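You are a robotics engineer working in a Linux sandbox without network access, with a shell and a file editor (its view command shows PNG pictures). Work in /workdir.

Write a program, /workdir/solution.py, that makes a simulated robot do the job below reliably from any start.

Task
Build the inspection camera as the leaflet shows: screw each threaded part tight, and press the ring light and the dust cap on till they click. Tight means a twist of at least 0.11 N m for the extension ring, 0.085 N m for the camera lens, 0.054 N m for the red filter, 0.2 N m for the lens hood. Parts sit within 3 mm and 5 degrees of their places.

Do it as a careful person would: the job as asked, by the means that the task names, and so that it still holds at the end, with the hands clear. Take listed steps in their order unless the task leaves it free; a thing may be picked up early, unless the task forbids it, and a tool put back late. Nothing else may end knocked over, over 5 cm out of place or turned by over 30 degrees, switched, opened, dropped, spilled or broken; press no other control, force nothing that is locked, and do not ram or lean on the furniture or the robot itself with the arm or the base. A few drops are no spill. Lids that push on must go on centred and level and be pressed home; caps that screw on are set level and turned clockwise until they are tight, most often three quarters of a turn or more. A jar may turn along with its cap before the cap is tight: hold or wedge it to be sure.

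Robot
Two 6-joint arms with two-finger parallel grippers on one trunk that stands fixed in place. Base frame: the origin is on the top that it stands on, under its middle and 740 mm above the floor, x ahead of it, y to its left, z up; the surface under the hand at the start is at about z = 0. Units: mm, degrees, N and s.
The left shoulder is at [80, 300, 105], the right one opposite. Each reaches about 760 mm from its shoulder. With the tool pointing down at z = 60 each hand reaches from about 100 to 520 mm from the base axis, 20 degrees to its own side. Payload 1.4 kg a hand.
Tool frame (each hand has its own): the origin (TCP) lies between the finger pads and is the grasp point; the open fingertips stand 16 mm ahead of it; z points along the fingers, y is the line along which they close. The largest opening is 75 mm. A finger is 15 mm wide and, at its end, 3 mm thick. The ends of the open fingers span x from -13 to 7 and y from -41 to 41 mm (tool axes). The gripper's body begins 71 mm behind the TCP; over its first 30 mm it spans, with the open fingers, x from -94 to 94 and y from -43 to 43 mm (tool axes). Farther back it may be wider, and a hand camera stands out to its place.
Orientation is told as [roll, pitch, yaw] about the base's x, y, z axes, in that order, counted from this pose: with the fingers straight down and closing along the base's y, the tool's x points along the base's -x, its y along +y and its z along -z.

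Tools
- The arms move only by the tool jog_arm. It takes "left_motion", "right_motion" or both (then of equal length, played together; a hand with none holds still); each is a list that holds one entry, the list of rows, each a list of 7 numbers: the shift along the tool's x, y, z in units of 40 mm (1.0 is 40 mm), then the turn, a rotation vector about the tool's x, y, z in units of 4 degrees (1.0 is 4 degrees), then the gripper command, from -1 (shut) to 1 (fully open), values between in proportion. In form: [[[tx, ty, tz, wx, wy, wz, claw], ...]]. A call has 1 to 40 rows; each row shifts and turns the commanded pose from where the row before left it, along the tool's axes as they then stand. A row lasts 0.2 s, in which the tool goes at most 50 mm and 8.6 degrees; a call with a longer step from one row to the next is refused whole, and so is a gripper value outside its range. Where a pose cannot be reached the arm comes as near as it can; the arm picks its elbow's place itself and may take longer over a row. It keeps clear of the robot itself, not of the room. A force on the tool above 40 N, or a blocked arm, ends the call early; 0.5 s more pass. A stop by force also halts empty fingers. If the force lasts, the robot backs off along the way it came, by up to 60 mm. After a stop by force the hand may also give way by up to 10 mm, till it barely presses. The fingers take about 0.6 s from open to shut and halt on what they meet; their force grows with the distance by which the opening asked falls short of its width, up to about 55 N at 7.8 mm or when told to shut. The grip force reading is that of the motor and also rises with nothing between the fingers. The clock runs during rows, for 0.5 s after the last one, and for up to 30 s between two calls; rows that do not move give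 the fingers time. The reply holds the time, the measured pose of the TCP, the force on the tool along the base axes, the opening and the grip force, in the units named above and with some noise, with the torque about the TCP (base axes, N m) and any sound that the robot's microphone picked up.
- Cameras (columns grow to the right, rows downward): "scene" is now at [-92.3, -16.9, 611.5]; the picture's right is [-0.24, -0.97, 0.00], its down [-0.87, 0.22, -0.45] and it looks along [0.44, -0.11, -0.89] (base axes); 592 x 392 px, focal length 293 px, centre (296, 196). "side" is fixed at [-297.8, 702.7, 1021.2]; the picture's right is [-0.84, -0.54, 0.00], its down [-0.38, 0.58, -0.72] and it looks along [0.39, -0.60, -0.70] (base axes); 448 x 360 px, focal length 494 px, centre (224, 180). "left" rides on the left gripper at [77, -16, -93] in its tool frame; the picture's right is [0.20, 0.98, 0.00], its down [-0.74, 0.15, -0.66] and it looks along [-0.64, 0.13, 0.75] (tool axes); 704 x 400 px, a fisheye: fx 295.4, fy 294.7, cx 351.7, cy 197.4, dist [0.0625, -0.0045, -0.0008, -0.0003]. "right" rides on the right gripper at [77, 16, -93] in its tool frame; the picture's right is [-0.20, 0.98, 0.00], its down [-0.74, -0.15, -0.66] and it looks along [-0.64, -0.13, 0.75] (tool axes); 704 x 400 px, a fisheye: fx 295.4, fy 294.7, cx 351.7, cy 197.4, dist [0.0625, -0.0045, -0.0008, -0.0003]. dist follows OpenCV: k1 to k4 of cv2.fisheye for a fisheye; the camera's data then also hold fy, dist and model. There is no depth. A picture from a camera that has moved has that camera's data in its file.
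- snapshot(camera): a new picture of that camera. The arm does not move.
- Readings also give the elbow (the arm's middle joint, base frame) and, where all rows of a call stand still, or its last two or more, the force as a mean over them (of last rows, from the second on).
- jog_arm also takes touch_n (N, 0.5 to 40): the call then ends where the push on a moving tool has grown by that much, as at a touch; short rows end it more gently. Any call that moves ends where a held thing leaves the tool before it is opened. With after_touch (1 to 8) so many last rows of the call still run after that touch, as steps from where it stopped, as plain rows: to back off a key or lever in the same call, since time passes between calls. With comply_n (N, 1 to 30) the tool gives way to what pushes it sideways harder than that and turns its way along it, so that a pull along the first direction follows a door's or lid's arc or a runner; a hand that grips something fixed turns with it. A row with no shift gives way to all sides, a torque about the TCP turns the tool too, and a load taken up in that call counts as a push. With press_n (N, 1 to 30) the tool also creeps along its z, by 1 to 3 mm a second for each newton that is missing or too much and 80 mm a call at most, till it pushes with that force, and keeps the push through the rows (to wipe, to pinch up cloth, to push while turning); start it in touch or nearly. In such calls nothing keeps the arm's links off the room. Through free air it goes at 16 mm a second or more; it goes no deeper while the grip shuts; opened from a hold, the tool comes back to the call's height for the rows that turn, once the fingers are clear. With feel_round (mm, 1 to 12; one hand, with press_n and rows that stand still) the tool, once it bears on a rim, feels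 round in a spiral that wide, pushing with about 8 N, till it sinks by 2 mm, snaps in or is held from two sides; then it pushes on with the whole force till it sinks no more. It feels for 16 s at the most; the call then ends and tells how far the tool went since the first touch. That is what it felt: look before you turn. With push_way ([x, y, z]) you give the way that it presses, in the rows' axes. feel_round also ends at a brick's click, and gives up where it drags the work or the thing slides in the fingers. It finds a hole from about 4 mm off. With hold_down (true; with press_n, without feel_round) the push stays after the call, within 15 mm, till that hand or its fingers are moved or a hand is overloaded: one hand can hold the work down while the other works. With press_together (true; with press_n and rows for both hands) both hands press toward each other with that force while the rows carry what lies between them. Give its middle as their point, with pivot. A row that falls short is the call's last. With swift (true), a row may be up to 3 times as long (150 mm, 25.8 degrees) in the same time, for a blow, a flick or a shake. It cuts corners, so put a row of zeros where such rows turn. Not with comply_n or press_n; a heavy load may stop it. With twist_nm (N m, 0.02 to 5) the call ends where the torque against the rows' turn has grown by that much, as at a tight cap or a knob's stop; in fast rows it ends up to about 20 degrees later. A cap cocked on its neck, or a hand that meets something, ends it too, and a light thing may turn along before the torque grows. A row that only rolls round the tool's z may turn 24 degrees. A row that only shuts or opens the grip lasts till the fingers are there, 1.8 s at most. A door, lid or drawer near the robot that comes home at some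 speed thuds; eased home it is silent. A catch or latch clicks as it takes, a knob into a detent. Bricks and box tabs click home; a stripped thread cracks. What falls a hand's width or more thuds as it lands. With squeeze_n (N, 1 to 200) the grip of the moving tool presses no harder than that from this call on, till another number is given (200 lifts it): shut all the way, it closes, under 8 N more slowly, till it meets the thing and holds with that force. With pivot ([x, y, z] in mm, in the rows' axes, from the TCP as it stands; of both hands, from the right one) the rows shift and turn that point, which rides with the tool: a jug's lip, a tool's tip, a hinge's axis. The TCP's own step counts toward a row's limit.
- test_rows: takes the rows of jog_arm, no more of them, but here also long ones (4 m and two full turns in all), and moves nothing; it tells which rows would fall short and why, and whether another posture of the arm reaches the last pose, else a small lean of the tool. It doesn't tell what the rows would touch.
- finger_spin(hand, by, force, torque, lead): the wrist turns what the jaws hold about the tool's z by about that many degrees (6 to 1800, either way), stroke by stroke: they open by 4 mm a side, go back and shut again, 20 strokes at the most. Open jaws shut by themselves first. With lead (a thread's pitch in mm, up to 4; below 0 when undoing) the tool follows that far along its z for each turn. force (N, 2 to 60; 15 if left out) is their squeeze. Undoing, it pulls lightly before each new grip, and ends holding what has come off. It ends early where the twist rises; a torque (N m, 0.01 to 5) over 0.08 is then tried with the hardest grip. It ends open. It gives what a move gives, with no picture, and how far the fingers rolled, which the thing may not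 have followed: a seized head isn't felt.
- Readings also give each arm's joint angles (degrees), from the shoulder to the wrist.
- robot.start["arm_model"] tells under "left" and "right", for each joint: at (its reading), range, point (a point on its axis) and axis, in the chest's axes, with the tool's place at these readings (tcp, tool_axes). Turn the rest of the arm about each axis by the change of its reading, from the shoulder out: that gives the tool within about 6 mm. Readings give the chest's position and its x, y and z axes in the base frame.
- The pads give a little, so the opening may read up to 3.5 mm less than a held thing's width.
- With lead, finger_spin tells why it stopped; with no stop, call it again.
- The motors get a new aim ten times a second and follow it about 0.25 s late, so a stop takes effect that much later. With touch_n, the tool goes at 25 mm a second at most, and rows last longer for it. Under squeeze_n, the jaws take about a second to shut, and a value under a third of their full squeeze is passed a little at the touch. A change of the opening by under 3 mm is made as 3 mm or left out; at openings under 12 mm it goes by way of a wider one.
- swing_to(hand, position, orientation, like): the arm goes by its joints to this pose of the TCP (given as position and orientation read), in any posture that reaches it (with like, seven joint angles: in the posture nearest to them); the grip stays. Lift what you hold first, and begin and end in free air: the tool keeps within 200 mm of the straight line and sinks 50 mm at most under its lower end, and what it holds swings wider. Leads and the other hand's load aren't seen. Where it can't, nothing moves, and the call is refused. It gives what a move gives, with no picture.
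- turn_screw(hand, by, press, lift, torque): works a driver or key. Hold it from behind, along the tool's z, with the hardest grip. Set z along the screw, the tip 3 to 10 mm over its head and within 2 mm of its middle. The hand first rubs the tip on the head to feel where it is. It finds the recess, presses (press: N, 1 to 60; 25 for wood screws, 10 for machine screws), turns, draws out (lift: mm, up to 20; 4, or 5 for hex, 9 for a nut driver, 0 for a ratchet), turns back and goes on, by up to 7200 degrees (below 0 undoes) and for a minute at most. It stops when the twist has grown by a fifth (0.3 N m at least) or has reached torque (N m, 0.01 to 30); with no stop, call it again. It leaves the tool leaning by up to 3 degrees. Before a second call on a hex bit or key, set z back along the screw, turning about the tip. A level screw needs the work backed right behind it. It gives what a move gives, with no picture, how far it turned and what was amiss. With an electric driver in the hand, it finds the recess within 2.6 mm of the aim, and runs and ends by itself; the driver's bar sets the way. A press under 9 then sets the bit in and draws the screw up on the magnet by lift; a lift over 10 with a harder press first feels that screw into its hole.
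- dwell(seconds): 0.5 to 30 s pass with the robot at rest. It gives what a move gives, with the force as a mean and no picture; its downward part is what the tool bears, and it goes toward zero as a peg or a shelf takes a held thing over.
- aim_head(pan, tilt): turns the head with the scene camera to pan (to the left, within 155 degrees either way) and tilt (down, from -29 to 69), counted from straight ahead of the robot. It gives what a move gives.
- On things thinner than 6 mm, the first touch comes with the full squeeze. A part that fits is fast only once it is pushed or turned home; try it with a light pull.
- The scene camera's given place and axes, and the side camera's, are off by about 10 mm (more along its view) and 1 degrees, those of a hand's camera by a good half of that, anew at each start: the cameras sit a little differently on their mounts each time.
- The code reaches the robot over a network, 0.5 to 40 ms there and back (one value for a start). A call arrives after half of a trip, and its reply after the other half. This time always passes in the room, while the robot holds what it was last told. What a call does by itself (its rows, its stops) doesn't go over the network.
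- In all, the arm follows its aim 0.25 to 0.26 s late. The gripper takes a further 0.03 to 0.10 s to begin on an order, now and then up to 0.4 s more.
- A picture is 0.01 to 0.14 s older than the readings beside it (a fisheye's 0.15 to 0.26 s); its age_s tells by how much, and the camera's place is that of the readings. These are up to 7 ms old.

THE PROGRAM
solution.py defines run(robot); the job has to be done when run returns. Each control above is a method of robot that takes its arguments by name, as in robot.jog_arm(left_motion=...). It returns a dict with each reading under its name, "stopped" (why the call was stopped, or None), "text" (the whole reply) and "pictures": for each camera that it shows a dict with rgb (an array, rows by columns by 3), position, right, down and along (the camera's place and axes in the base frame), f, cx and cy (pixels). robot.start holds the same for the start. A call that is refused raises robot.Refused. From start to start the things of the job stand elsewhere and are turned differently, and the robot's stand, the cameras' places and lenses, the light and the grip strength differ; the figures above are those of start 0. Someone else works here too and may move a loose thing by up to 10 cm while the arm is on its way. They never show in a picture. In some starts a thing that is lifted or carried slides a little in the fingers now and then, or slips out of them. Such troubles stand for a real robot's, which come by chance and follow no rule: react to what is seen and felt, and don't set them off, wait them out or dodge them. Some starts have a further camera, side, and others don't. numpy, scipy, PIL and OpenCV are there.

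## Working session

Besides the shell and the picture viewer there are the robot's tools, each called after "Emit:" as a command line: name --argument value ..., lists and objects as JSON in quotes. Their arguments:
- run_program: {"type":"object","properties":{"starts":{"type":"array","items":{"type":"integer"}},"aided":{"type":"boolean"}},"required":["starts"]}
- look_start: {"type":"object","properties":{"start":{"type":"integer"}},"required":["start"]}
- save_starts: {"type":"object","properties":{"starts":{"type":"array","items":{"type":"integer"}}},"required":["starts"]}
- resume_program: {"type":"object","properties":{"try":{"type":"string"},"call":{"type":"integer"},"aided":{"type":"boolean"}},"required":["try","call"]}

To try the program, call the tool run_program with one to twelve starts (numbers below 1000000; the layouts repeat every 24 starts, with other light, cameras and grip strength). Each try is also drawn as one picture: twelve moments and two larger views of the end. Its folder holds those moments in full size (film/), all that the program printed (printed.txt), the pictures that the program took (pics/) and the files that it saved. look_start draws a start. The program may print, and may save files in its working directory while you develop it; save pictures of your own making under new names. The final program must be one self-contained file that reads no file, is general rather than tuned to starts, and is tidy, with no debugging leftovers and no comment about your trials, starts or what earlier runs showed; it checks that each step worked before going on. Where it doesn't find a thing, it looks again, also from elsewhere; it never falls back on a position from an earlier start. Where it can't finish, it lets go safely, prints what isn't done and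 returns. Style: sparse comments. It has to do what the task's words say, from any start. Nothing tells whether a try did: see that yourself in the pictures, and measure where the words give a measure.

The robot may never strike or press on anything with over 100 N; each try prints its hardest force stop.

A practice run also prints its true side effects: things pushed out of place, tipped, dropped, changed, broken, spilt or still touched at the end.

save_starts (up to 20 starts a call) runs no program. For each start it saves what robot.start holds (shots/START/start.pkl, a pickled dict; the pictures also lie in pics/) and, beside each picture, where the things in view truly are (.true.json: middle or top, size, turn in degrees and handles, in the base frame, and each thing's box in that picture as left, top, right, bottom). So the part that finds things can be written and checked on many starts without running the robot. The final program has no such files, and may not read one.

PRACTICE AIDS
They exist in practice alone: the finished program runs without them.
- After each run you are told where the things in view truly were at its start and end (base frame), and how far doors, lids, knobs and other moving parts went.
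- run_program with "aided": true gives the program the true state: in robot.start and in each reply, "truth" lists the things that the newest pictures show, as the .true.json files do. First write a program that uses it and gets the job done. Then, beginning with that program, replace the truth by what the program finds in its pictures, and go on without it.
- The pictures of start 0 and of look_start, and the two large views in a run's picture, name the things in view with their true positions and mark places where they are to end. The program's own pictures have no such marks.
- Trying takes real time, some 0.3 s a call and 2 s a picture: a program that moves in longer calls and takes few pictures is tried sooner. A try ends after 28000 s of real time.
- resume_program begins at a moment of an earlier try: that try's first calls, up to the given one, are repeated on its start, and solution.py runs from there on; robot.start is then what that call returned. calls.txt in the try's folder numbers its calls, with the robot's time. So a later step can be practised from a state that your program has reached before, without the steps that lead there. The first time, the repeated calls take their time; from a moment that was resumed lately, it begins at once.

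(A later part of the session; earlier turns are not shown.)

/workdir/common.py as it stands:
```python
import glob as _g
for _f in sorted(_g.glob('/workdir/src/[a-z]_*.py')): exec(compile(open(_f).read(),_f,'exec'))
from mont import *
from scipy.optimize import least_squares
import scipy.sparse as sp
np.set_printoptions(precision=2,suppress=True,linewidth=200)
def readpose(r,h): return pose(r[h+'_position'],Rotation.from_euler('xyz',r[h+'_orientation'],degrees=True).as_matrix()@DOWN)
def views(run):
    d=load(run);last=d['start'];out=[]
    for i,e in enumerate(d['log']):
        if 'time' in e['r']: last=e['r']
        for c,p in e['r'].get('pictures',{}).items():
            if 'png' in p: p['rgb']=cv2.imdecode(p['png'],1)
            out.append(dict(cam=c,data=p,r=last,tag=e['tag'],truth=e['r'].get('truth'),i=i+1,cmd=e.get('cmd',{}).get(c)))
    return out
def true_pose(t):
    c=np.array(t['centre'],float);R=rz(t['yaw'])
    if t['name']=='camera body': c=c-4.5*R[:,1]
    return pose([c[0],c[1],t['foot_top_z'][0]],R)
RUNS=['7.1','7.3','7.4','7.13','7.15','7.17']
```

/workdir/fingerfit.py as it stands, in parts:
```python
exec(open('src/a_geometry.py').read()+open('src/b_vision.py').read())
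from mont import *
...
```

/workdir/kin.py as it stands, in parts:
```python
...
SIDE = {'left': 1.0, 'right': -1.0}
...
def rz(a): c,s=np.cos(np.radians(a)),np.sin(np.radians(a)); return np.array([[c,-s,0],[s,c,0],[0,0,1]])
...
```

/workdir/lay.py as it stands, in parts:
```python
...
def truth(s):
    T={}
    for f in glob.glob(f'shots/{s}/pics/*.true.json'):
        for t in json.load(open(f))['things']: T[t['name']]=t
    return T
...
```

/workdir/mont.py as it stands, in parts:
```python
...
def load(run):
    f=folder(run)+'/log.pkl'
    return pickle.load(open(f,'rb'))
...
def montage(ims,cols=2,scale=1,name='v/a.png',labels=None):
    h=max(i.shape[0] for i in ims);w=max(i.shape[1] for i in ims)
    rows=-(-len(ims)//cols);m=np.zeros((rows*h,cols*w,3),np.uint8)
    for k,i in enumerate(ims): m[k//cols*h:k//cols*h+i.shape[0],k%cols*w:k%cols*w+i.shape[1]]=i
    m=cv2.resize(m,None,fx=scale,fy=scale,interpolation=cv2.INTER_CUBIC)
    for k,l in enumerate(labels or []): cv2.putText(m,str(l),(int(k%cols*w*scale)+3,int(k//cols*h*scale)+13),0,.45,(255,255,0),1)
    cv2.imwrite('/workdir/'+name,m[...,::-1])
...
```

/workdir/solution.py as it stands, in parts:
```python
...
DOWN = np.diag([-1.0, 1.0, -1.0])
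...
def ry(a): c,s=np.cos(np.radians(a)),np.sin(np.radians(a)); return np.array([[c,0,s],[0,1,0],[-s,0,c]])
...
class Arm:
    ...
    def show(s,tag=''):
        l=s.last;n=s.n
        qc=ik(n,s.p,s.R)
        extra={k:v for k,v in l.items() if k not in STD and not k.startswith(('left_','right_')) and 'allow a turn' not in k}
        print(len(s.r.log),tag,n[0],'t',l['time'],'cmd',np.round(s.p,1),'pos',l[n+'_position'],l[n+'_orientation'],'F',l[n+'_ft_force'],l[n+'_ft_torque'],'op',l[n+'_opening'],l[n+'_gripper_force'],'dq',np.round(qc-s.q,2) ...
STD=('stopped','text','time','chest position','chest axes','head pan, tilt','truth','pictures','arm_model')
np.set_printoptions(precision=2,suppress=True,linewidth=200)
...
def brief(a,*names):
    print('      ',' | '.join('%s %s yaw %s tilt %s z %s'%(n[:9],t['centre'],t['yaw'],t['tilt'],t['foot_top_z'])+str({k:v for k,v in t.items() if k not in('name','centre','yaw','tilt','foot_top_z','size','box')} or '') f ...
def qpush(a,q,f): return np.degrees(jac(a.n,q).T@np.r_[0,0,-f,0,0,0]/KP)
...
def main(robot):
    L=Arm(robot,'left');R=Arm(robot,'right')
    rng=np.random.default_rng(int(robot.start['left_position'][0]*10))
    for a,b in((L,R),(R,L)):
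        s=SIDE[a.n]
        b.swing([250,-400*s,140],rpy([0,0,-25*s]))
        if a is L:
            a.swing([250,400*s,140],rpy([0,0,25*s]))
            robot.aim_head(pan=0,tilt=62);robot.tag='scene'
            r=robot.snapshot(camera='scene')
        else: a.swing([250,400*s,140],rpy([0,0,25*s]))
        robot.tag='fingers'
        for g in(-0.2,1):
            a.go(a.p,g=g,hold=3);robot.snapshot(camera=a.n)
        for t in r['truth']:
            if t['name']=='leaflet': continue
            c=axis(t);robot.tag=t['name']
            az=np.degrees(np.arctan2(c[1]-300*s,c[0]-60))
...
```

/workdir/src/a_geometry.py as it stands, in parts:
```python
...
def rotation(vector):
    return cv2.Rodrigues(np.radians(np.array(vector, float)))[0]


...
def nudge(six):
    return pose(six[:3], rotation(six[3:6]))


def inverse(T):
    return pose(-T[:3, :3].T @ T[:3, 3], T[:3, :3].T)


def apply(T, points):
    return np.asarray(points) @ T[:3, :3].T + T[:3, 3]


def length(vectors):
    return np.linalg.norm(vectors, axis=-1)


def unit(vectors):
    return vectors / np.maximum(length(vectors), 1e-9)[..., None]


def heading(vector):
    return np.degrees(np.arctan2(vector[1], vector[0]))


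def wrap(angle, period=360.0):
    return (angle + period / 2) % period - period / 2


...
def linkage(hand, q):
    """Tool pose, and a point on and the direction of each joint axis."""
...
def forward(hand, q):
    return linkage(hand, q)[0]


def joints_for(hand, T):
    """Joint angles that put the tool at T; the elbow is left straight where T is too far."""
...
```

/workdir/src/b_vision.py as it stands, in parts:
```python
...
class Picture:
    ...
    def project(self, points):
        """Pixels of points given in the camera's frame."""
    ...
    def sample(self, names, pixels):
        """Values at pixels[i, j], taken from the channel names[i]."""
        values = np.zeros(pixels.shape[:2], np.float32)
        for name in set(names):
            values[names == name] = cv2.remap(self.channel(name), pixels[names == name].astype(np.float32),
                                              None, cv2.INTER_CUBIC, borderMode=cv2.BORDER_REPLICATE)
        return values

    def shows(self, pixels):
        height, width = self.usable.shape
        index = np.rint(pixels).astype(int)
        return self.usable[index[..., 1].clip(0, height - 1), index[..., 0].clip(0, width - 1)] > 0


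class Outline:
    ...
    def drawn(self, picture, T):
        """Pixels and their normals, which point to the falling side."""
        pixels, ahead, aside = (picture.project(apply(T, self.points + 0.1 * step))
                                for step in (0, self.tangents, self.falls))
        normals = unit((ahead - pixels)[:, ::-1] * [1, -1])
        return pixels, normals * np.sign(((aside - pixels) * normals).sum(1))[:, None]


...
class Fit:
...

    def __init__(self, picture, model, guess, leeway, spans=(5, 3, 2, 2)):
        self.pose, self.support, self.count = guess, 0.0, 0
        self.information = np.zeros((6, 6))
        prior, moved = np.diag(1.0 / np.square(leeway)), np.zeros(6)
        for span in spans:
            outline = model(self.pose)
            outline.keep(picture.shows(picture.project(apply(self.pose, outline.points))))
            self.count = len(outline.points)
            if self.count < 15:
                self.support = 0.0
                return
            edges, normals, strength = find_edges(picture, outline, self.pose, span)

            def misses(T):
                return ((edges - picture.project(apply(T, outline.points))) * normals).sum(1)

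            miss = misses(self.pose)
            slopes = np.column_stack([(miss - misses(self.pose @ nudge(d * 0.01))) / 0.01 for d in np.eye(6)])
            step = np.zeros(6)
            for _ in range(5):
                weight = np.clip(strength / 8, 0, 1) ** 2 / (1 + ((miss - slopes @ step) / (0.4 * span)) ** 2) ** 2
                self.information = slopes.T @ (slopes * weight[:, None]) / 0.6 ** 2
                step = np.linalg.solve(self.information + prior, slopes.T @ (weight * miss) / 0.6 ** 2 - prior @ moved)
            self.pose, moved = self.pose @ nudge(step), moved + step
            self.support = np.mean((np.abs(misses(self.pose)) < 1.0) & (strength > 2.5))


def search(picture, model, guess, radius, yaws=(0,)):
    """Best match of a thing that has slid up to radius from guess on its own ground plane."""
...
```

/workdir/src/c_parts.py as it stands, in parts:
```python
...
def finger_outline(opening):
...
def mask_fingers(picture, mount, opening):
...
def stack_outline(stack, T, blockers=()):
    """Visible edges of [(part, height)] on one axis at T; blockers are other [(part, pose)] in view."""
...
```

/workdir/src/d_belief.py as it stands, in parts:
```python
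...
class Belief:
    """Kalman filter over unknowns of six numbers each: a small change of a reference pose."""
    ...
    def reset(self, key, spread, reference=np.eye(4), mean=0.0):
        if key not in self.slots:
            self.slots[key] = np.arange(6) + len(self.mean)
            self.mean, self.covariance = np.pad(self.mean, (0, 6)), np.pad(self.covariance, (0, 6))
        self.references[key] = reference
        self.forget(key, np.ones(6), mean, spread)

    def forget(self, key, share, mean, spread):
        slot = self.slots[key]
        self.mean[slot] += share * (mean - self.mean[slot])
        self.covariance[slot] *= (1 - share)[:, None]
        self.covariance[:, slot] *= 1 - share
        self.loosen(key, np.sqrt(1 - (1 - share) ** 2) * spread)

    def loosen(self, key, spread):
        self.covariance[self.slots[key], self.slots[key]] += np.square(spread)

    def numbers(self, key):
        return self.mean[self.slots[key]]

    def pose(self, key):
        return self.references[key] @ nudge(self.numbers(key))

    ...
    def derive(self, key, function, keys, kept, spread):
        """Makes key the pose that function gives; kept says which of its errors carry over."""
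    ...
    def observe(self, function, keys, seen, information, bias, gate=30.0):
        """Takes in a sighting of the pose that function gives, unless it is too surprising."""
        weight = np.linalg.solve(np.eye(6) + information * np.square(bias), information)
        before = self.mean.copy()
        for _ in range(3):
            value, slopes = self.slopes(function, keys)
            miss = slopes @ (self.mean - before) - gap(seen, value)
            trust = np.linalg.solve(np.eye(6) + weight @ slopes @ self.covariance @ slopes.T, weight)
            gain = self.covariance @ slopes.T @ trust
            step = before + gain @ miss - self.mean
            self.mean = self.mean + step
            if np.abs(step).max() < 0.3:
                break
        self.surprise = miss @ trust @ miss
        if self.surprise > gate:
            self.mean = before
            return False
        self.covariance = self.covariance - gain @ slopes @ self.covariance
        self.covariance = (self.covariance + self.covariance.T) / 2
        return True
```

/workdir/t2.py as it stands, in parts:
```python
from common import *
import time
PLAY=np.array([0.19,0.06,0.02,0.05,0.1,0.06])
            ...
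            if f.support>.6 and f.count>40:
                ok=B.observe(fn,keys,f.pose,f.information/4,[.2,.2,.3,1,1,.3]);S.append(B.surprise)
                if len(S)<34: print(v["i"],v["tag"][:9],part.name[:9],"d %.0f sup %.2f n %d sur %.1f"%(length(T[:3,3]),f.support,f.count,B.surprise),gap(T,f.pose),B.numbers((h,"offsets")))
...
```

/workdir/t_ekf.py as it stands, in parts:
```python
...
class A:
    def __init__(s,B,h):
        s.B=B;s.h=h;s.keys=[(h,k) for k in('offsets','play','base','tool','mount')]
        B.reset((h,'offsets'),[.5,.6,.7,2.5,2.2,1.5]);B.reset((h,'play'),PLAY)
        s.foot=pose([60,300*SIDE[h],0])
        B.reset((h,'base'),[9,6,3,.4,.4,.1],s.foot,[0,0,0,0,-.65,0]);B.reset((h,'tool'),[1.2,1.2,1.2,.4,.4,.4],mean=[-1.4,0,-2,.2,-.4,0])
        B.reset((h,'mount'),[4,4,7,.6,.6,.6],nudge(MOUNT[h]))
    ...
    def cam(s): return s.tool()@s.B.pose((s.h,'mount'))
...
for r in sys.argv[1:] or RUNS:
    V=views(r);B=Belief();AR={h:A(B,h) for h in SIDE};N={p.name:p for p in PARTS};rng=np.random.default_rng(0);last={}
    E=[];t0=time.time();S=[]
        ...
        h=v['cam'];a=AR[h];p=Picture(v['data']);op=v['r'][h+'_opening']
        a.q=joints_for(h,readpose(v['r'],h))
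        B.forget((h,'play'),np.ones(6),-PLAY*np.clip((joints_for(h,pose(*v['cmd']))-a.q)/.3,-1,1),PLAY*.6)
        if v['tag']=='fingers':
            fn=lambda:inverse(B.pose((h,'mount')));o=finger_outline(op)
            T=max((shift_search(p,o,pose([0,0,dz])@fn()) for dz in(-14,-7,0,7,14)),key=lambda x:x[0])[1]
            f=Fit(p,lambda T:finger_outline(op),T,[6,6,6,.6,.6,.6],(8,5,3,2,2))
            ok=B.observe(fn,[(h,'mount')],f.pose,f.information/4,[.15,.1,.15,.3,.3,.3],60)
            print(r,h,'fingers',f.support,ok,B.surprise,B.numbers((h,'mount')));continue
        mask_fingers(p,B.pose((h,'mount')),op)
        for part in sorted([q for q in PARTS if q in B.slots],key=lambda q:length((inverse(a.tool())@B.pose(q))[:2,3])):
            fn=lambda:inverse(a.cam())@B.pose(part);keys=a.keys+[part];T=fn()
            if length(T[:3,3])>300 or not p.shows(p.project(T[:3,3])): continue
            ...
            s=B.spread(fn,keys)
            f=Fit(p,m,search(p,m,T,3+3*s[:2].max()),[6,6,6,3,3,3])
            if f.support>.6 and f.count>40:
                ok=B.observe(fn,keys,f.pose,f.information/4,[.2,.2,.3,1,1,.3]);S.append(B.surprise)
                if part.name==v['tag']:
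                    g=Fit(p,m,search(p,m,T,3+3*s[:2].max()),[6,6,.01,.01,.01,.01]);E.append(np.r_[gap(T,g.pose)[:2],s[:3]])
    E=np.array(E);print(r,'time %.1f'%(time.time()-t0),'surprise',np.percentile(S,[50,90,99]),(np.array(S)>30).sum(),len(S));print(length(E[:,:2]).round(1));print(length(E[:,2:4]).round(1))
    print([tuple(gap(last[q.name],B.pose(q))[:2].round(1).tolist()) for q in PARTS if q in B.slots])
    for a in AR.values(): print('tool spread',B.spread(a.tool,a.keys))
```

```bash
cd /workdir && python3 - <<'EOF'
import re
s=open('src/d_belief.py').read()
s=s.replace("np.eye(6) + information * np.square(bias), information)","np.eye(6) + information @ bias, information)")
s+='''
def zoomed(T, percent):
    """Where a thing at T seems to be through a fisheye whose focal length is that much longer."""
    direction = unit(T[:3, 3])
    turn = rotation(unit(np.cross(UP, direction)) * np.degrees(np.arccos(direction[2])) * percent / 100)
    return pose(turn @ T[:3, 3] / (1 + percent / 100), turn @ T[:3, :3])


def sighting_bias(T, radius):
    """Covariance of the errors that all edges of a thing seen at T share."""
    eye = inverse(T)[:3, 3]
    distance = length(eye)
    bias = np.diag(np.square([0.0017 * distance] * 3 + [1.2, 1.2, 0.4]))
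    bias[:3, :3] += np.outer(eye, eye) * (0.002 + 0.0006 * distance / radius) ** 2
    return bias

'''
open('src/d_belief.py','w').write(s)
s=open('t_ekf.py').read()
s=s.replace("'tool','mount')]","'tool','mount','zoom')];B.reset((h,'zoom'),[.7,0,0,0,0,0])")
s=s.replace("fn=lambda:inverse(B.pose((h,'mount')))","fn=lambda:zoomed(inverse(B.pose((h,'mount'))),B.numbers((h,'zoom'))[0])")
s=s.replace("[(h,'mount')],f.pose,f.information/4,[.15,.1,.15,.3,.3,.3]","[(h,'mount'),(h,'zoom')],f.pose,f.information/4,np.diag(np.square([.15,.1,.15,.3,.3,.3]))")
s=s.replace("fn=lambda:inverse(a.cam())@B.pose(part);","fn=lambda:zoomed(inverse(a.cam())@B.pose(part),B.numbers((h,'zoom'))[0]);")
s=s.replace("[.2,.2,.3,1,1,.3])","sighting_bias(T,part.radius))")
s=s.replace("print('tool spread',","print('tool spread',B.numbers((a.h,'zoom'))[0].round(2),B.numbers((a.h,'offsets')),")
s=s.replace("print(r,h,'fingers',f.support,ok,B.surprise,B.numbers((h,'mount')));","")
s=s.replace(";print(length(E[:,2:4]).round(1))","")
open('t_ekf.py','w').write(s)
EOF
python3 t_ekf.py
```

```text
7.1 time 6.5 surprise [ 1.36  5.77 33.33] 3 138
[12.1  1.4  4.2  2.   2.1  0.9  0.8  1.5  0.9  0.9  0.9  4.   0.4  0.3  0.2  0.7  0.5  0.8  0.9  0.7  9.9  0.5  2.   0.8  0.2  0.7  0.4  0.2  1.1  0.7  1.   0.2  0.3  0.9  0.4  0.6  0.8  1.   2.9
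  2.4  1.   0.3  1. ]
[(-1.5, -2.0), (0.7, -3.5), (-0.6, 4.5), (-4.8, -3.4), (-4.0, -0.1), (2.7, 2.1), (-2.3, -1.3), (-5.1, 1.9)]
tool spread 0.09 [0.   0.29 0.07 2.33 2.16 2.99] [2.57 2.42 0.58 0.23 0.24 0.43]
tool spread -0.16 [-0.02  0.78 -0.08  2.79 -2.68 -1.14] [2.59 2.44 0.53 0.23 0.23 0.42]
7.3 time 5.6 surprise [ 0.66  2.23 38.57] 2 113
[8.7 1.3 0.4 1.6 0.7 1.  0.1 0.1 3.7 0.3 0.5 5.3 0.5 0.2 0.6 4.9 0.1 1.9 0.5 0.8 0.3 0.3 1.  0.3 0.2 0.9 5.5 0.1 0.8 0.6 0.1 0.3 0.5 0.5 3.8 0.2 0.1 0.2 0.1 0.4 1.2 0.5 0.1 0.9 0.2 0.8]
[(-1.1, 1.4), (2.8, 1.7), (3.1, 1.6), (-2.6, -1.5), (-0.0, 1.5), (1.1, 0.4), (-2.2, 0.6), (1.5, -1.6)]
tool spread 0.11 [ 0.22  0.57  0.06 -1.55 -0.41 -1.47] [2.63 2.39 0.48 0.22 0.26 0.42]
tool spread -0.13 [0.15 0.86 0.21 0.63 1.31 0.59] [2.44 2.6  0.49 0.23 0.25 0.43]
7.4 time 7.2 surprise [ 1.51 10.82 63.64] 7 161
[13.6  2.8  4.2  5.3  8.   4.1  2.5  3.5  3.9  1.5  0.8  2.4  0.9  0.1  1.9  0.4  0.5  0.3  4.7  0.6  0.2  0.8  0.7  0.7  0.7  0.2 15.7  0.4  0.9  2.1  0.9  0.5  0.3  1.4  0.6  0.3  0.7  0.4  0.1
  0.9  0.9  0.3  0.1  1.4  0.3  0.4  0.8  0.7  0.7]
[(1.4, -0.9), (0.1, -3.6), (2.8, 0.6), (-1.4, 0.5), (1.3, -1.5), (-0.8, 1.0), (1.2, 3.4), (-1.6, 1.0)]
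tool spread 0.05 [-0.2   0.93  0.31 -3.72  0.73  1.03] [2.63 2.42 0.43 0.21 0.25 0.42]
tool spread -0.18 [-0.45  1.09 -0.21 -2.23 -4.88  1.8 ] [2.58 2.48 0.48 0.23 0.25 0.42]
7.13 time 5.9 surprise [ 1.06  4.02 32.11] 2 127
[16.5  4.1  0.7  4.   0.6  1.1  0.6  1.1  1.2  2.   0.5  0.1  0.5  2.6  1.1  0.5  0.3  0.7  4.7  0.5  0.4  0.7  1.   0.9  0.4  0.3  2.4  7.5  0.3  1.2  0.3  0.8  0.2  0.4  0.9  0.2  0.3  0.4  1.1
  2.8  0.4  0.3  0.3  0.4]
[(-0.5, 2.6), (-2.2, 0.7), (1.4, 2.8), (-2.7, 1.1), (1.7, 2.4), (2.6, 1.1), (-0.1, -3.7), (-2.5, 0.9)]
tool spread -0.41 [-0.43  0.69 -0.03  3.24 -2.36 -3.84] [2.35 2.63 0.53 0.22 0.24 0.41]
tool spread -0.21 [-0.11  0.5   0.08  0.34 -0.37 -1.43] [2.6  2.37 0.54 0.21 0.25 0.42]
7.15 time 7.3 surprise [ 1.35  6.87 51.38] 6 180
[ 4.4  1.   2.2  1.3  0.1  1.   1.3  0.4  1.7  0.7  0.7  0.3  0.4  0.6  0.7  0.1  0.3  0.6  0.4  0.6  1.9  1.4  0.3  0.3  0.4  1.2 20.8  0.5  3.6  2.9  1.4  1.6  0.5  0.3  0.   0.6  1.9  1.5  0.2
  0.2  0.4  0.7  0.2  0.4  0.7  0.7  0.7  0.7]
[(1.3, -2.4), (2.8, -2.6), (1.7, -2.3), (3.0, -0.7), (-1.5, -2.6), (0.1, 2.2), (-2.1, -2.0), (-3.2, 0.4)]
tool spread 0.02 [ 0.24  0.79  0.29  0.23  1.09 -4.86] [2.61 2.53 0.45 0.22 0.26 0.42]
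tool spread -0.02 [-0.17  1.08 -0.11  2.18 -1.56  2.34] [2.43 2.61 0.47 0.23 0.24 0.42]
7.17 time 5.8 surprise [ 1.16  3.47 16.12] 0 135
[0.6 0.7 0.  1.5 0.6 0.4 0.5 1.1 0.7 0.2 0.2 0.6 0.4 0.9 1.9 0.5 0.3 0.5 0.3 2.  0.3 0.9 0.9 0.8 1.1 0.3 0.5 0.8 0.4 0.4 0.7 0.5 0.1 0.7 0.4 0.9 0.5 0.9 0.3 0.3]
[(-2.4, -0.1), (1.8, -0.0), (1.7, -0.5), (-1.2, -1.0), (2.4, 0.6), (0.7, 2.0), (-1.5, -1.2), (-1.4, 0.3)]
tool spread -0.15 [ 0.15  0.73 -0.06  2.69  0.35  2.19] [2.4  2.75 0.55 0.24 0.24 0.43]
tool spread 0.01 [ 0.13  0.78  0.3  -0.89  0.57  0.96] [2.7  2.4  0.44 0.22 0.24 0.44]
```

```bash
cd /workdir && sed -e 's/;S.append(B.surprise)/;S.append(B.surprise)\n                if len(S)<12 and len(IM)<8: IM.append(overlay(p,m(f.pose),f.pose,70,2));LB.append("%d %.2f %.0f"%(v["i"],f.support,B.surprise));print(v["i"],part.name,[t["centre"] for t in v["truth"] if t["name"]==part.name],gap(readpose(v["r"],h)@nudge(MOUNT[h]),p.given),a.q)/' -e 's/^import time/import time\nfrom showfit import overlay\nIM=[];LB=[]/' t_ekf.py > t2.py; echo "montage(IM,4,labels=LB)" >> t2.py; python3 t2.py 7.4 | head -9
```

```text
11 camera body [[215.0, -95.0, 24.0]] [ 0.85 -0.9  -0.79 -0.09 -0.01  0.05] [ 76.12  37.68  59.99  82.21  91.35 -78.38]
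11 lens hood [[332.0, -243.0, 11.0]] [ 0.85 -0.9  -0.79 -0.09 -0.01  0.05] [ 76.12  37.68  59.99  82.21  91.35 -78.38]
11 red filter [[118.0, 68.0, 6.0]] [ 0.85 -0.9  -0.79 -0.09 -0.01  0.05] [ 76.12  37.68  59.99  82.21  91.35 -78.38]
13 camera body [[215.0, -95.0, 24.0]] [ 0.74 -0.71 -0.55 -0.14 -0.02  0.01] [ 75.22  37.72  63.49  79.68  91.46 -79.46]
13 red filter [[118.0, 68.0, 6.0]] [ 0.74 -0.71 -0.55 -0.14 -0.02  0.01] [ 75.22  37.72  63.49  79.68  91.46 -79.46]
17 camera body [[215.0, -95.0, 24.0]] [ 0.43 -0.89 -0.65 -0.09  0.02  0.06] [ 75.8   33.74  65.87  81.68  91.23 -95.37]
17 lens hood [[332.0, -243.0, 11.0]] [ 0.43 -0.89 -0.65 -0.09  0.02  0.06] [ 75.8   33.74  65.87  81.68  91.23 -95.37]
17 red filter [[118.0, 68.0, 6.0]] [ 0.43 -0.89 -0.65 -0.09  0.02  0.06] [ 75.8   33.74  65.87  81.68  91.23 -95.37]
7.4 time 7.2 surprise [ 1.51 10.82 63.64] 7 161
```

View /workdir/v/a.png

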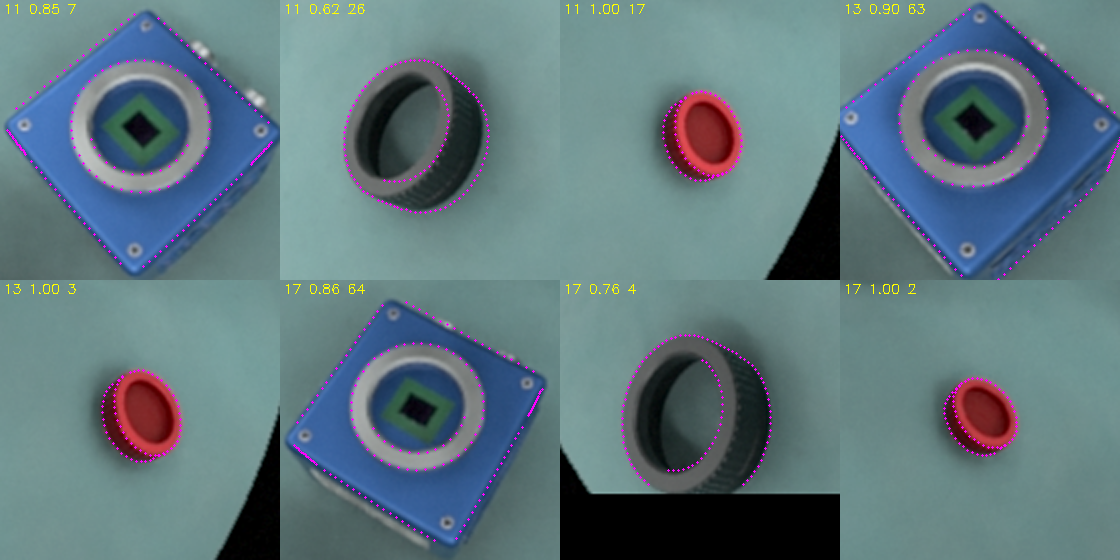

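```bash
cd /workdir && python3 - <<'EOF'
s=open('src/b_vision.py').read()
s=s.replace("spans=(5, 3, 2, 2)","spans=(6, 5, 4, 3, 2, 2)")
s=s.replace("self.pose, moved = self.pose @ nudge(step), moved + step","self.pose, moved = self.pose @ nudge(step), moved + step")
open('src/b_vision.py','w').write(s)
s=open('t_ekf.py').read()
s=s.replace("[6,6,6,3,3,3])","np.array([6,6,6,2,2,2])+2*s)")
s=s.replace("sighting_bias(T,part.radius))","sighting_bias(T,part.radius)*(1+8*max(0,.9-f.support))**2)")
s=s.replace("[.5,.6,.7,2.5,2.2,1.5])","[.5,.6,.7,2.5,2.5,2.5],mean=[0,.7,0,0,0,0])")
s=s.replace("a.q=joints_for(h,readpose(v['r'],h))","a.q=joints_for(h,p.given@inverse(Picture(ST['pictures'][h]).given)@readpose(ST,h))").replace("V=views(r);","V=views(r);ST=load(r)['start'];")
s=s.replace("[.7,0,0,0,0,0]","[ZOOM,0,0,0,0,0]").replace("import time","import time,os\nZOOM=float(os.environ.get('ZOOM',0))")
s=s.replace("print(length(E[:,:2]).round(1))","print(np.percentile(length(E[length(E[:,2:4])<2][:,:2]),[50,75,90,100]))")
s=s[:s.index("    print([tuple(gap")]+"    print([(B.numbers((h,'zoom'))[0].round(2),B.covariance.diagonal()[B.slots[h,'zoom']][0]**.5) for h in SIDE]) if ZOOM else 0\n"
open('t_ekf.py','w').write(s)
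EOF
(python3 t_ekf.py > /tmp/a.txt &  ZOOM=.7 python3 t_ekf.py > /tmp/b.txt; wait); cat /tmp/a.txt /tmp/b.txt
```

```text
7.1 time 15.8 surprise [ 1.19  4.42 23.87] 1 137
[0.88 1.07 1.62 3.01]
7.3 time 13.5 surprise [ 0.66  2.12 29.63] 2 114
[0.53 0.73 0.99 4.36]
7.4 time 23.3 surprise [ 1.03  6.94 41.52] 4 161
[0.74 1.1  1.72 4.71]
7.13 time 17.3 surprise [ 1.07  3.98 43.22] 2 127
[0.52 1.21 1.45 3.4 ]
7.15 time 26.0 surprise [ 0.89  3.83 15.96] 0 179
[0.62 0.8  1.55 1.94]
7.17 time 17.5 surprise [ 1.11  3.48 23.67] 1 135
[0.54 0.81 0.99 1.31]
7.1 time 15.8 surprise [ 1.26  6.52 28.57] 2 137
[0.89 0.98 1.52 3.05]
[(np.float64(-0.18), np.float64(0.3008738105043555)), (np.float64(-0.08), np.float64(0.25099018751698465))]
7.3 time 13.4 surprise [ 0.67  1.98 29.7 ] 2 115
[0.51 0.72 1.03 4.37]
[(np.float64(0.19), np.float64(0.26740199328119546)), (np.float64(-0.21), np.float64(0.3382160981656837))]
7.4 time 24.0 surprise [ 1.1   7.28 38.33] 2 160
[0.73 1.02 1.79 4.7 ]
[(np.float64(-0.17), np.float64(0.21568995698215312)), (np.float64(-0.16), np.float64(0.26533773926917303))]
7.13 time 18.5 surprise [ 1.1   4.35 43.7 ] 2 127
[0.57 1.21 1.44 3.38]
[(np.float64(-0.35), np.float64(0.2766218670307656)), (np.float64(-0.19), np.float64(0.2522293174063709))]
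7.15 time 25.1 surprise [ 0.92  3.47 14.22] 0 179
[0.64 0.82 1.49 1.92]
[(np.float64(0.07), np.float64(0.23088816050554617)), (np.float64(0.07), np.float64(0.22339656144905762))]
7.17 time 16.6 surprise [ 1.14  3.65 24.57] 1 135
[0.53 0.84 1.01 1.28]
[(np.float64(-0.11), np.float64(0.3093313382019236)), (np.float64(-0.02), np.float64(0.2443433914675627))]
```

```bash
cd /workdir && python3 - <<'EOF'
s=open('src/d_belief.py').read()
a=s.index('def zoomed');b=s.index('def sighting_bias')
s=s[:a]+s[b:]
s=s.replace("0.0017 * distance","0.002 * distance").replace("(0.002 + 0.0006","(0.003 + 0.0006")
open('src/d_belief.py','w').write(s)
EOF
python3 - <<'EOF'
import pickle,cv2,numpy as np
exec(open('/workdir/common.py').read())
d=pickle.load(open('/workdir/shots/10/start.pkl','rb'))
ims=[]
for c,cr,z in(('side',None,2.4),('scene',None,2.2)):
    p=Picture(d['pictures'][c]);im=cv2.resize(p.rgb.astype(np.uint8),None,fx=z,fy=z,interpolation=cv2.INTER_CUBIC)
    def circ(c,r):
        P=np.array([np.array(c)+r*rz(a)[:,0] for a in range(0,360,15)]);uv=(p.project(apply(inverse(p.given),P))+.5)*z
        cv2.polylines(im,[uv.astype(np.int32)],True,(255,0,255),1)
    circ([0,0,0],48);circ([0,0,50],35)
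    for h in(100,200,300,400): circ([-.3*(h-50),0,h],20)
    for s in(1,-1):
        for h in(0,70,140): circ([60,300*s,h],45)
    ims.append(im)
montage([ims[0][150:800,150:1000],ims[1][150:800,200:1100]],2,.8)
EOF
```

```text
(no output)
```

View /workdir/v/a.png

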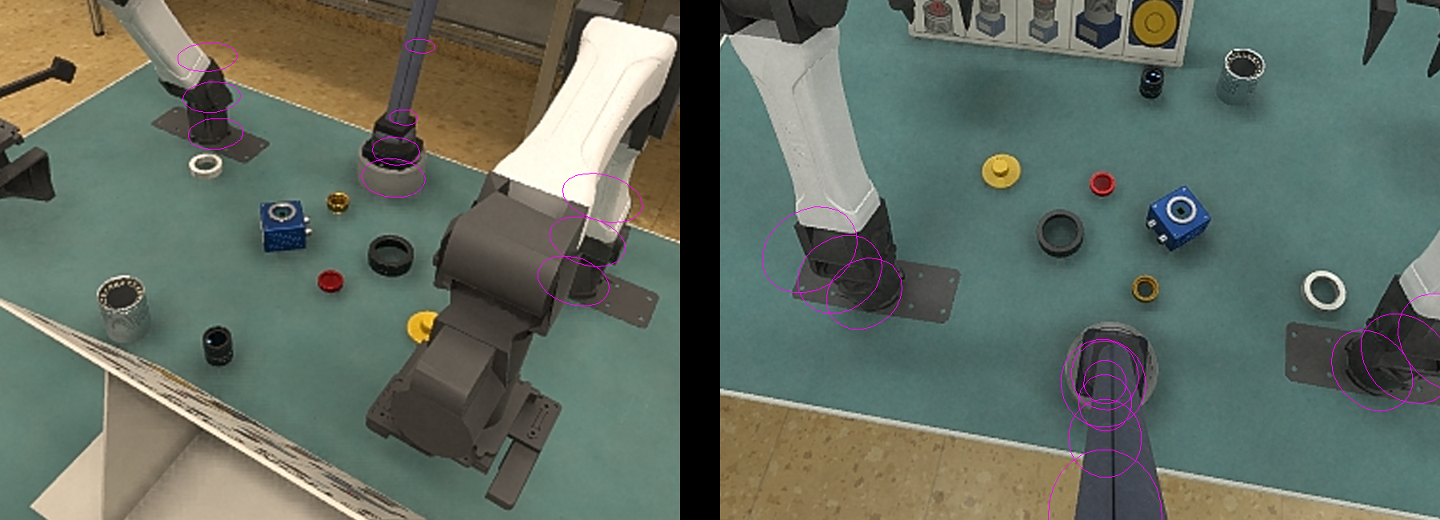

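```bash
cd /workdir && cat > src/e_arm.py <<'EOF'

# ---------------------------------------------------------------- one arm

FRICTION = np.array([0.4, 1.1, 0.9, 1.1, 1.1, 0.85])      # degrees that a joint trails its aim
STIFFNESS = np.array([80, 80, 80, 10, 10, 10.0])          # N m per radian
LAG = np.array([0.3, 0.3, 0.3, 0.75, 0.75, 0.75])         # rows
PLAY = np.array([0.19, 0.06, 0.02, 0.05, 0.1, 0.06])
WIDEST = 75.0


class Trouble(Exception):
    pass


def read_pose(reply, hand):
    axes = Rotation.from_euler('xyz', reply[hand + '_orientation'], degrees=True).as_matrix()
    return pose(reply[hand + '_position'], axes @ DOWN)


def between(a, b, step, turn=7.0):
    """Poses from a (left out) to b."""
    shift, spin = b[:3, 3] - a[:3, 3], gap(a, b)[3:]
    count = int(max(length(shift) / step, length(spin) / turn)) + 1
    return [pose(a[:3, 3] + shift * k / count, a[:3, :3] @ rotation(spin * k / count)) for k in range(1, count + 1)]


class Arm:
    """Moves by true tool poses; the belief holds how these differ from the readings."""

    def __init__(self, robot, belief, hand):
        self.robot, self.belief, self.hand = robot, belief, hand
        self.foot = np.array([60, 300 * SIDE[hand], 0])
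        self.keys = self.offsets, self.play, self.base, self.flange, self.mount = [(hand, k) for k in range(5)]
        belief.reset(self.offsets, [0.5, 0.6, 0.7, 2.5, 2.5, 2.5], mean=np.array([0, 0.7, 0, 0, 0, 0]))
        belief.reset(self.play, PLAY)
        belief.reset(self.base, [9, 6, 3, 0.4, 0.4, 0.1], pose(self.foot, ry(-0.65)))
        belief.reset(self.flange, [1.2, 1.2, 1.2, 0.4, 0.4, 0.4], nudge([-1.4, 0, -2, 0.2, -0.4, 0]))
        belief.reset(self.mount, [4, 4, 7, 0.6, 0.6, 0.6], nudge(MOUNT[hand]))
        start = read_pose(robot.start, hand)
        self.given_mount = inverse(start) @ Picture(robot.start['pictures'][hand]).given
        self.q, self.aim, self.width, self.holding = joints_for(hand, start), None, WIDEST, None
        self.read(robot.start)

    def read(self, reply):
        self.reply, self.opening = reply, reply[self.hand + '_opening']
        self.note(read_pose(reply, self.hand))

    def note(self, reading):
        q = joints_for(self.hand, reading)
        moved = np.clip((np.abs(q - self.q) - 0.06) / (2 * PLAY), 0, 1)
        way = np.sign(q - self.q) if self.aim is None else np.clip((self.aim - q) / 0.25, -1, 1)
        self.belief.forget(self.play, moved, -PLAY * way, 0.6 * PLAY)
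        self.q = q

    def tool(self, q=None):
        belief = self.belief
        q = (self.q if q is None else q) + belief.numbers(self.offsets) + belief.numbers(self.play)
        return belief.pose(self.base) @ pose(-self.foot) @ forward(self.hand, q) @ belief.pose(self.flange)

    def camera(self):
        return self.tool() @ self.belief.pose(self.mount)

    def joints(self, T):
        belief = self.belief
        T = pose(self.foot) @ inverse(belief.pose(self.base)) @ T @ inverse(belief.pose(self.flange))
        return joints_for(self.hand, T) - belief.numbers(self.offsets) - belief.numbers(self.play)

    def upright(self, position, roll):
        """Tool pointing down, turned by roll from the line that leads from the arm's foot to it."""
        return pose(position, rz(heading(np.asarray(position) - self.foot) + roll) @ DOWN)

    def roll(self, T):
        return wrap(heading(-T[:3, 0]) - heading(T[:3, 3] - self.foot))

    def jacobian(self, q, point=(0, 0, 0)):
        T, points, axes = linkage(self.hand, q + self.belief.numbers(self.offsets))
        return np.radians(np.cross(axes, apply(T, point) - points).T)

    def snapshot(self):
        picture = Picture(self.robot.snapshot(camera=self.hand)['pictures'][self.hand])
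        self.note(picture.given @ inverse(self.given_mount))
        return picture

    def swing(self, q):
        T = forward(self.hand, q)
        angles = Rotation.from_matrix(T[:3, :3] @ DOWN).as_euler('xyz', degrees=True)
        self.aim = q
        self.read(self.robot.swing_to(hand=self.hand, position=T[:3, 3].tolist(), orientation=angles.tolist(),
                                      like=np.insert(q, 2, 0).tolist()))

    def send(self, aims, **options):
        """Runs the commanded pose through these joint angles."""
        rows, at = [], forward(self.hand, self.aim)
        for aim in aims:
            self.aim = np.clip(aim, JOINT_LOW + 0.3, JOINT_HIGH - 0.3)
            for T in between(at, forward(self.hand, self.aim), 48, 8.5):
                rows.append((gap(at, T) / [40, 40, 40, 4, 4, 4]).tolist() + [2 * self.width / WIDEST - 1])
                at = T
        for first in range(0, len(rows), 40):
            self.read(self.robot.jog_arm(**{self.hand + '_motion': [rows[first:first + 40]]}, **options))
            if self.reply['stopped'] or any('out of reach' in key for key in self.reply):
                self.aim = None
                return False
        return True

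    def pressing(self, q, force):
        return np.degrees(np.degrees(self.jacobian(q)[2]) * -force / 1000 / STIFFNESS)

    def follow(self, poses, push=0.0, rest=3, **options):
        """Leads each joint by its friction and lag, so that the tool itself keeps to the poses."""
        path = np.array([self.joints(T) for T in poses])
        steps = np.diff(np.vstack([self.q, path, path[-1]]), axis=0)
        aims = path + FRICTION * np.clip(steps[:-1] / 0.05, -1, 1) + LAG * steps[1:]
        aims += [self.pressing(q, force) for q, force in zip(path, np.broadcast_to(push, len(path)))]
        return self.send(list(aims) + [aims[-1]] * rest, **options)

    def move(self, T, step=25.0, **options):
        return self.follow(between(self.tool(), T, step), **options)

    def settle(self, T, point=(0, 0, FINGERTIP), across=0.4, along=1.0):
        """Brings a point of the tool to where it lies at T: the height first, then the wrist trims sideways."""
        for _ in range(8):
            miss = apply(T, point) - apply(self.tool(), point)
            change = self.joints(T) - self.q
            if abs(miss[2]) < along and np.abs(change[:3]).max() < 0.6 and abs(change[5]) < 1:
                if length(miss[:2]) < across:
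                    return
                change = np.r_[0, 0, 0, np.linalg.solve(self.jacobian(self.q, point)[:2, 3:5], miss[:2]), 0]
            way = np.sign(change) * (np.abs(change) > 0.05)
            lead = np.maximum(FRICTION, np.minimum((self.aim - self.q) * way, 1.6 * FRICTION))
            self.send([np.where(way, self.q + change + way * lead, self.aim)] * 4)

    def grip(self, width, squeeze=200.0):
        self.width = float(min(width, WIDEST))
        self.send([self.aim] * 2, squeeze_n=float(squeeze))

EOF
cat > src/f_job.py <<'EOF'

# ---------------------------------------------------------------- the job

ON_TABLE = np.array([1, 1, 0, 0, 0, 1.0])


class Job:
    def __init__(self, robot):
        self.robot, self.belief = robot, Belief()
        self.arms = [Arm(robot, self.belief, hand) for hand in SIDE]
        self.stack, self.loose = [(BODY, 0.0)], []

    def place_of(self, part):
        return self.belief.pose(part)[:3, 3]

    def park(self, arm):
        arm.swing(arm.joints(arm.upright([230, 430 * SIDE[arm.hand], 140], 0)))

    def find_fingers(self, arm):
        """Learns where the hand's camera sits from the outline of the fingers."""
        def expected():
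            return inverse(self.belief.pose(arm.mount))

        shifts = np.array([(x, y) for x in range(-36, 37, 2) for y in range(-36, 37, 2)])
        for width in (34, WIDEST):
            arm.grip(width)
            picture, outline, matches = arm.snapshot(), finger_outline(arm.opening), []
            for nearer in (-14, -7, 0, 7, 14):
                T = pose(nearer * UP) @ expected()
                pixels, normals = (a[:, None] for a in outline.drawn(picture, T))
                inner, outer = (picture.sample(outline.channels, pixels + shifts + k * normals) for k in (-3, 3))
                scores = np.tanh((inner - outer) / 20).mean(0)
                matches.append((scores.max(), pose([*shifts[scores.argmax()] * length(T[:3, 3]) / picture.focal, 0]) @ T))
            fit = Fit(picture, lambda T: finger_outline(arm.opening), max(matches, key=lambda m: m[0])[1],
                      [6, 6, 6, 0.6, 0.6, 0.6], (8, 5, 3, 2, 2))
            self.belief.observe(expected, [arm.mount], fit.pose, fit.information / 4,
                                np.diag(np.square([0.15, 0.1, 0.15, 0.3, 0.3, 0.3])), 100)
            log('fingers', fit.support, self.belief.numbers(arm.mount))

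    def seen_from(self, arm, part):
        """The pose of part in the arm's camera as a function of the belief, and what it depends on."""
        if part is arm.holding:
            return lambda: inverse(self.belief.pose(arm.mount)) @ self.belief.pose(part), [arm.mount, part]
        return lambda: inverse(arm.camera()) @ self.belief.pose(part), arm.keys + [part]

    def sight(self, arm, picture, part, reach=0.0):
        """Finds part near where it is believed to be; with reach, it may have slid that far."""
        expected, keys = self.seen_from(arm, part)
        guess = expected()
        others = [(other, self.seen_from(arm, other)[0]()) for other in [BODY] + self.loose if other is not part]
        if part is not BODY:
            others += [(other, others[0][1] @ pose(height * UP)) for other, height in self.stack[1:]]
        others = [(other, T) for other, T in others if length(T[:3, 3]) < length(guess[:3, 3]) + 30
                  and unit(T[:3, 3]) @ unit(guess[:3, 3]) > 0.75]

        def model(T):
            return stack_outline(self.stack if part is BODY else [(part, 0.0)], T, others)

        spread = self.belief.spread(expected, keys)
        turns = np.arange(0, min(45.1, 2 * spread[5] + reach), 5) if part is BODY else [0]
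        guess = search(picture, model, guess, 3 + 3 * spread[:2].max() + reach, np.union1d(turns, np.negative(turns)))
        fit = Fit(picture, model, guess, np.array([4, 4, 4, 2, 2, 3]) + 2 * spread)
        taken = False
        if fit.support > 0.6 and fit.count > 30:
            bias = sighting_bias(fit.pose, part.radius) * (1 + 8 * max(0.0, 0.9 - fit.support)) ** 2
            taken = self.belief.observe(expected, keys, fit.pose, fit.information / 4, bias)
            if reach and not taken:
                self.belief.loosen(part, reach * ON_TABLE * [1, 1, 0, 0, 0, part is BODY])
                taken = self.belief.observe(expected, keys, fit.pose, fit.information / 4, bias, 60)
        log_fit(picture, part, model, fit, taken, self.belief)
        return taken

    def look(self, arm, target, reach=6.0):
        picture = arm.snapshot()
        mask_fingers(picture, self.belief.pose(arm.mount), arm.opening)
        if arm.holding:
            self.sight(arm, picture, arm.holding, 3)
        found = self.sight(arm, picture, target, reach)
        for part in [BODY] + self.loose:
            centre = self.seen_from(arm, part)[0]()[:3, 3]
            if part not in (target, arm.holding) and length(centre) < 290 and picture.shows(picture.project(centre)):
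                self.sight(arm, picture, part)
        return found

    def travel(self, arm, position, roll):
        start, end = np.r_[arm.tool()[:3, 3], arm.roll(arm.tool())], np.r_[position, roll]
        count = int(max(length((end - start)[:3]) / 25, abs(end[3] - start[3]) / 6)) + 1
        arm.follow([arm.upright(s[:3], s[3]) for s in np.linspace(start, end, count + 1)[1:]])

    def pick(self, arm, part, roll):
        width = 2 * (11 if part is CAP else part.radius)
        arm.width = min(WIDEST, width + 30)
        self.travel(arm, arm.tool()[:3, 3] * [1, 1, 0] + 135 * UP, arm.roll(arm.tool()))
        self.travel(arm, self.place_of(part) + 125 * UP, roll)
        self.look(arm, part)
        arm.move(arm.upright(self.place_of(part) + (part.height + FINGERTIP + 12) * UP, roll))
        if not self.look(arm, part):
            raise Trouble('gone')
        for _ in range(2):
            goal = arm.upright(self.place_of(part) + (part.grip + FINGERTIP) * UP, roll)
            if _ == 0:
                arm.move(pose(2 * UP) @ goal, 6)
                self.look(arm, part)
            else:
                arm.settle(goal, across=0.6)
        arm.grip(0, 40)
        self.belief.derive(part, lambda: inverse(arm.tool()) @ self.belief.pose(part), arm.keys + [part],
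                           [1, 0, 1, 0, 1, 0], [0.5, 0.5, 0.3, 0.5, 0.5, 0])
        arm.holding = part
        log('picked', part.name, arm.opening, gap(pose([0, 0, part.grip + FINGERTIP], DOWN), self.belief.pose(part)))
        arm.move(pose(100 * UP) @ goal)

EOF
cat > devlog.py <<'EOF'

# ---- development only
import pickle
np.set_printoptions(precision=2,suppress=True,linewidth=220)
STD=('stopped','text','time','chest position','chest axes','head pan, tilt','truth','pictures','arm_model')
REC=None
def fmt(x):
    if isinstance(x,(float,np.floating)): return '%.2f'%x
    if isinstance(x,np.ndarray): return '['+' '.join('%.2f'%v for v in x.ravel())+']'
    return str(x)
def log(*a): print('c%d'%len(REC.log) if REC else '',*[fmt(x) for x in a])
def log_fit(picture,part,model,fit,taken,belief):
    if REC is None: return
    uv=picture.project(apply(fit.pose,model(fit.pose).points))
    e=[e for e in REC.log if e['call']=='snapshot'][-1]
    e.setdefault('fits',[]).append(dict(name=part.name,uv=uv[picture.shows(uv)].astype(np.float32),support=fit.support,count=fit.count,taken=taken,surprise=getattr(belief,'surprise',0),pose=fit.pose))
class Rec:
    def __init__(s,robot):
        s._r=robot;s.start=robot.start;s.Refused=robot.Refused;s.log=[];s.tag='';s.truth={t['name']:t for t in robot.start.get('truth') or []}
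    def __getattr__(s,n):
        f=getattr(s._r,n)
        def g(**k):
            try: r=f(**k)
            except s.Refused as e:
                s.log.append(dict(call=n,args=k,tag=s.tag,r={}));log('REFUSED',n,e);raise
            q=dict(r);q['pictures']={c:{**{k:v for k,v in p.items() if k!='rgb'},'png':cv2.imencode('.png',np.asarray(p['rgb'],np.uint8))[1]} for c,p in r.get('pictures',{}).items()}
            s.log.append(dict(call=n,args=k,tag=s.tag,r=q))
            for t in r.get('truth') or []: s.truth[t['name']]=t
            extra={k:v for k,v in r.items() if k not in STD and not k.startswith(('left_','right_')) and 'allow a turn' not in k}
            if (extra or r.get('stopped')) and n!='test_rows': log('  !',n,r.get('stopped') or '',extra or '')
            return r
        return g
    def save(s): pickle.dump(dict(start=s.start,log=s.log),open('log.pkl','wb'))
def true_pose(t):
    c=np.array(t['centre'],float);R=rz(t['yaw'])
    if t['name']=='camera body': c=c-4.5*R[:,1]
    return pose([c[0],c[1],t['foot_top_z'][0]],R)
def tru(*parts):
    return ' | '.join('%s %s y%d t%d'%(p.name.split()[-1],fmt(true_pose(t)[:3,3]).replace('.00',''),t['yaw'],t['tilt']) for p in parts for t in [REC.truth.get(p.name)] if t)
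def run(robot):
    global REC
    REC=Rec(robot)
    try: main(REC)
    finally: REC.save()
EOF
cat > e5.py <<'EOF'
def seed(job,parts=PARTS):
    for p in parts:
        if p.name in REC.truth:
            T=true_pose(REC.truth[p.name])
            job.belief.reset(p,[5,5,.1,.05,.05,5*(p is BODY)],T if p is BODY else pose(T[:3,3]))
            if p is not BODY and p not in job.loose: job.loose.append(p)
def st(job,arm,part,tag):
    r=arm.reply;h=arm.hand
    foot=(arm.tool()@job.belief.pose(part)) if arm.holding else arm.tool()
    log(tag,foot[:3,3]-job.place_of(BODY),'roll %.1f'%arm.roll(arm.tool()),'F',r.get(h+'_mean force',r[h+'_ft_force']),'Tz',r[h+'_ft_torque'][2],'op',arm.opening,'d6','%.2f'%((arm.aim-arm.q)[5]*SIDE[h]) if arm.aim is not None else None,tru(part,BODY))
def insert(job,arm,part,entry,roll=105):
    B=job.belief
    def goal(z):
        T=arm.upright(job.place_of(BODY),roll);H=B.pose(part)
        axes=rz(heading((T@H)[:3,0]))
        return pose(job.place_of(BODY)+z*UP,axes)@inverse(H)
    T=goal(entry+18);job.travel(arm,arm.tool()[:3,3]*[1,1,0]+max(T[2,3],125)*UP,arm.roll(arm.tool()));job.travel(arm,T[:3,3]*[1,1,0]+max(T[2,3],125)*UP,roll)
    if not job.look(arm,BODY): log('no body')
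    arm.move(goal(entry+8),10);job.look(arm,BODY)
    for k in range(2):
        arm.settle(goal(entry+3),B.pose(part)[:3,3]);st(job,arm,part,'over');job.look(arm,BODY)
    st(job,arm,part,'seen')
    arm.settle(goal(entry+3),B.pose(part)[:3,3])
    T=arm.tool();z=(T@B.pose(part))[2,3]
    arm.move(pose((entry-2-z)*UP)@T,1.0);st(job,arm,part,'down')
    return goal
def turn(job,arm,by,step,push,**k):
    c=job.place_of(BODY);T=arm.tool();n=int(np.ceil(abs(by)/step))
    return arm.follow([pose(c,rz(-by*(i+1)/n))@pose(-c)@T for i in range(n)],push,**k)
def main(robot):
    job=Job(robot)
    for a in job.arms: job.park(a)
    robot.aim_head(pan=0,tilt=62);robot.snapshot(camera='scene');seed(job)
    arm=job.arms[0];job.find_fingers(arm)
    for roll in(-100,0,100):
        job.travel(arm,job.place_of(BODY)+100*UP,roll);log(job.look(arm,BODY))
    part=EXTENSION
    job.pick(arm,part,0)
    insert(job,arm,part,48)
    arm.follow([arm.tool()],8);st(job,arm,part,'press')
    for s in range(5):
        for k in range(5):
            ok=turn(job,arm,40,5,8,twist_nm=0.15);st(job,arm,part,'turn')
            if not ok: break
        if not ok: break
        arm.follow([arm.tool()],0);arm.grip(45);arm.holding=None;st(job,arm,part,'open')
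        if part in job.loose: job.loose.remove(part);job.stack.append((part,45.))
        turn(job,arm,-200,8,0);job.look(arm,BODY)
        arm.settle(arm.upright(job.place_of(BODY)+(45+part.grip+FINGERTIP)*UP,105));st(job,arm,part,'back')
        arm.grip(0,40);st(job,arm,part,'shut')
    print(arm.reply['text'])
    for k in range(2):
        arm.read(robot.jog_arm(left_motion=[[[0,0,0,0,0,0,-1]]*4]));st(job,arm,part,'rest')
    for k in range(14):
        arm.read(robot.jog_arm(left_motion=[[[0,0,0,0,0,.5/4,-1]]+[[0,0,0,0,0,0,-1]]*4]));st(job,arm,part,'step')
    robot.snapshot(camera='left')
EOF
cat > mk.sh <<'EOF'
#!/bin/bash
cd /workdir; cat src/[a-z]_*.py devlog.py "$@" > solution.py; python3 -c "import ast;ast.parse(open('/workdir/solution.py').read())"
EOF
chmod +x mk.sh; ./mk.sh e5.py
```

```text
(no output)
```

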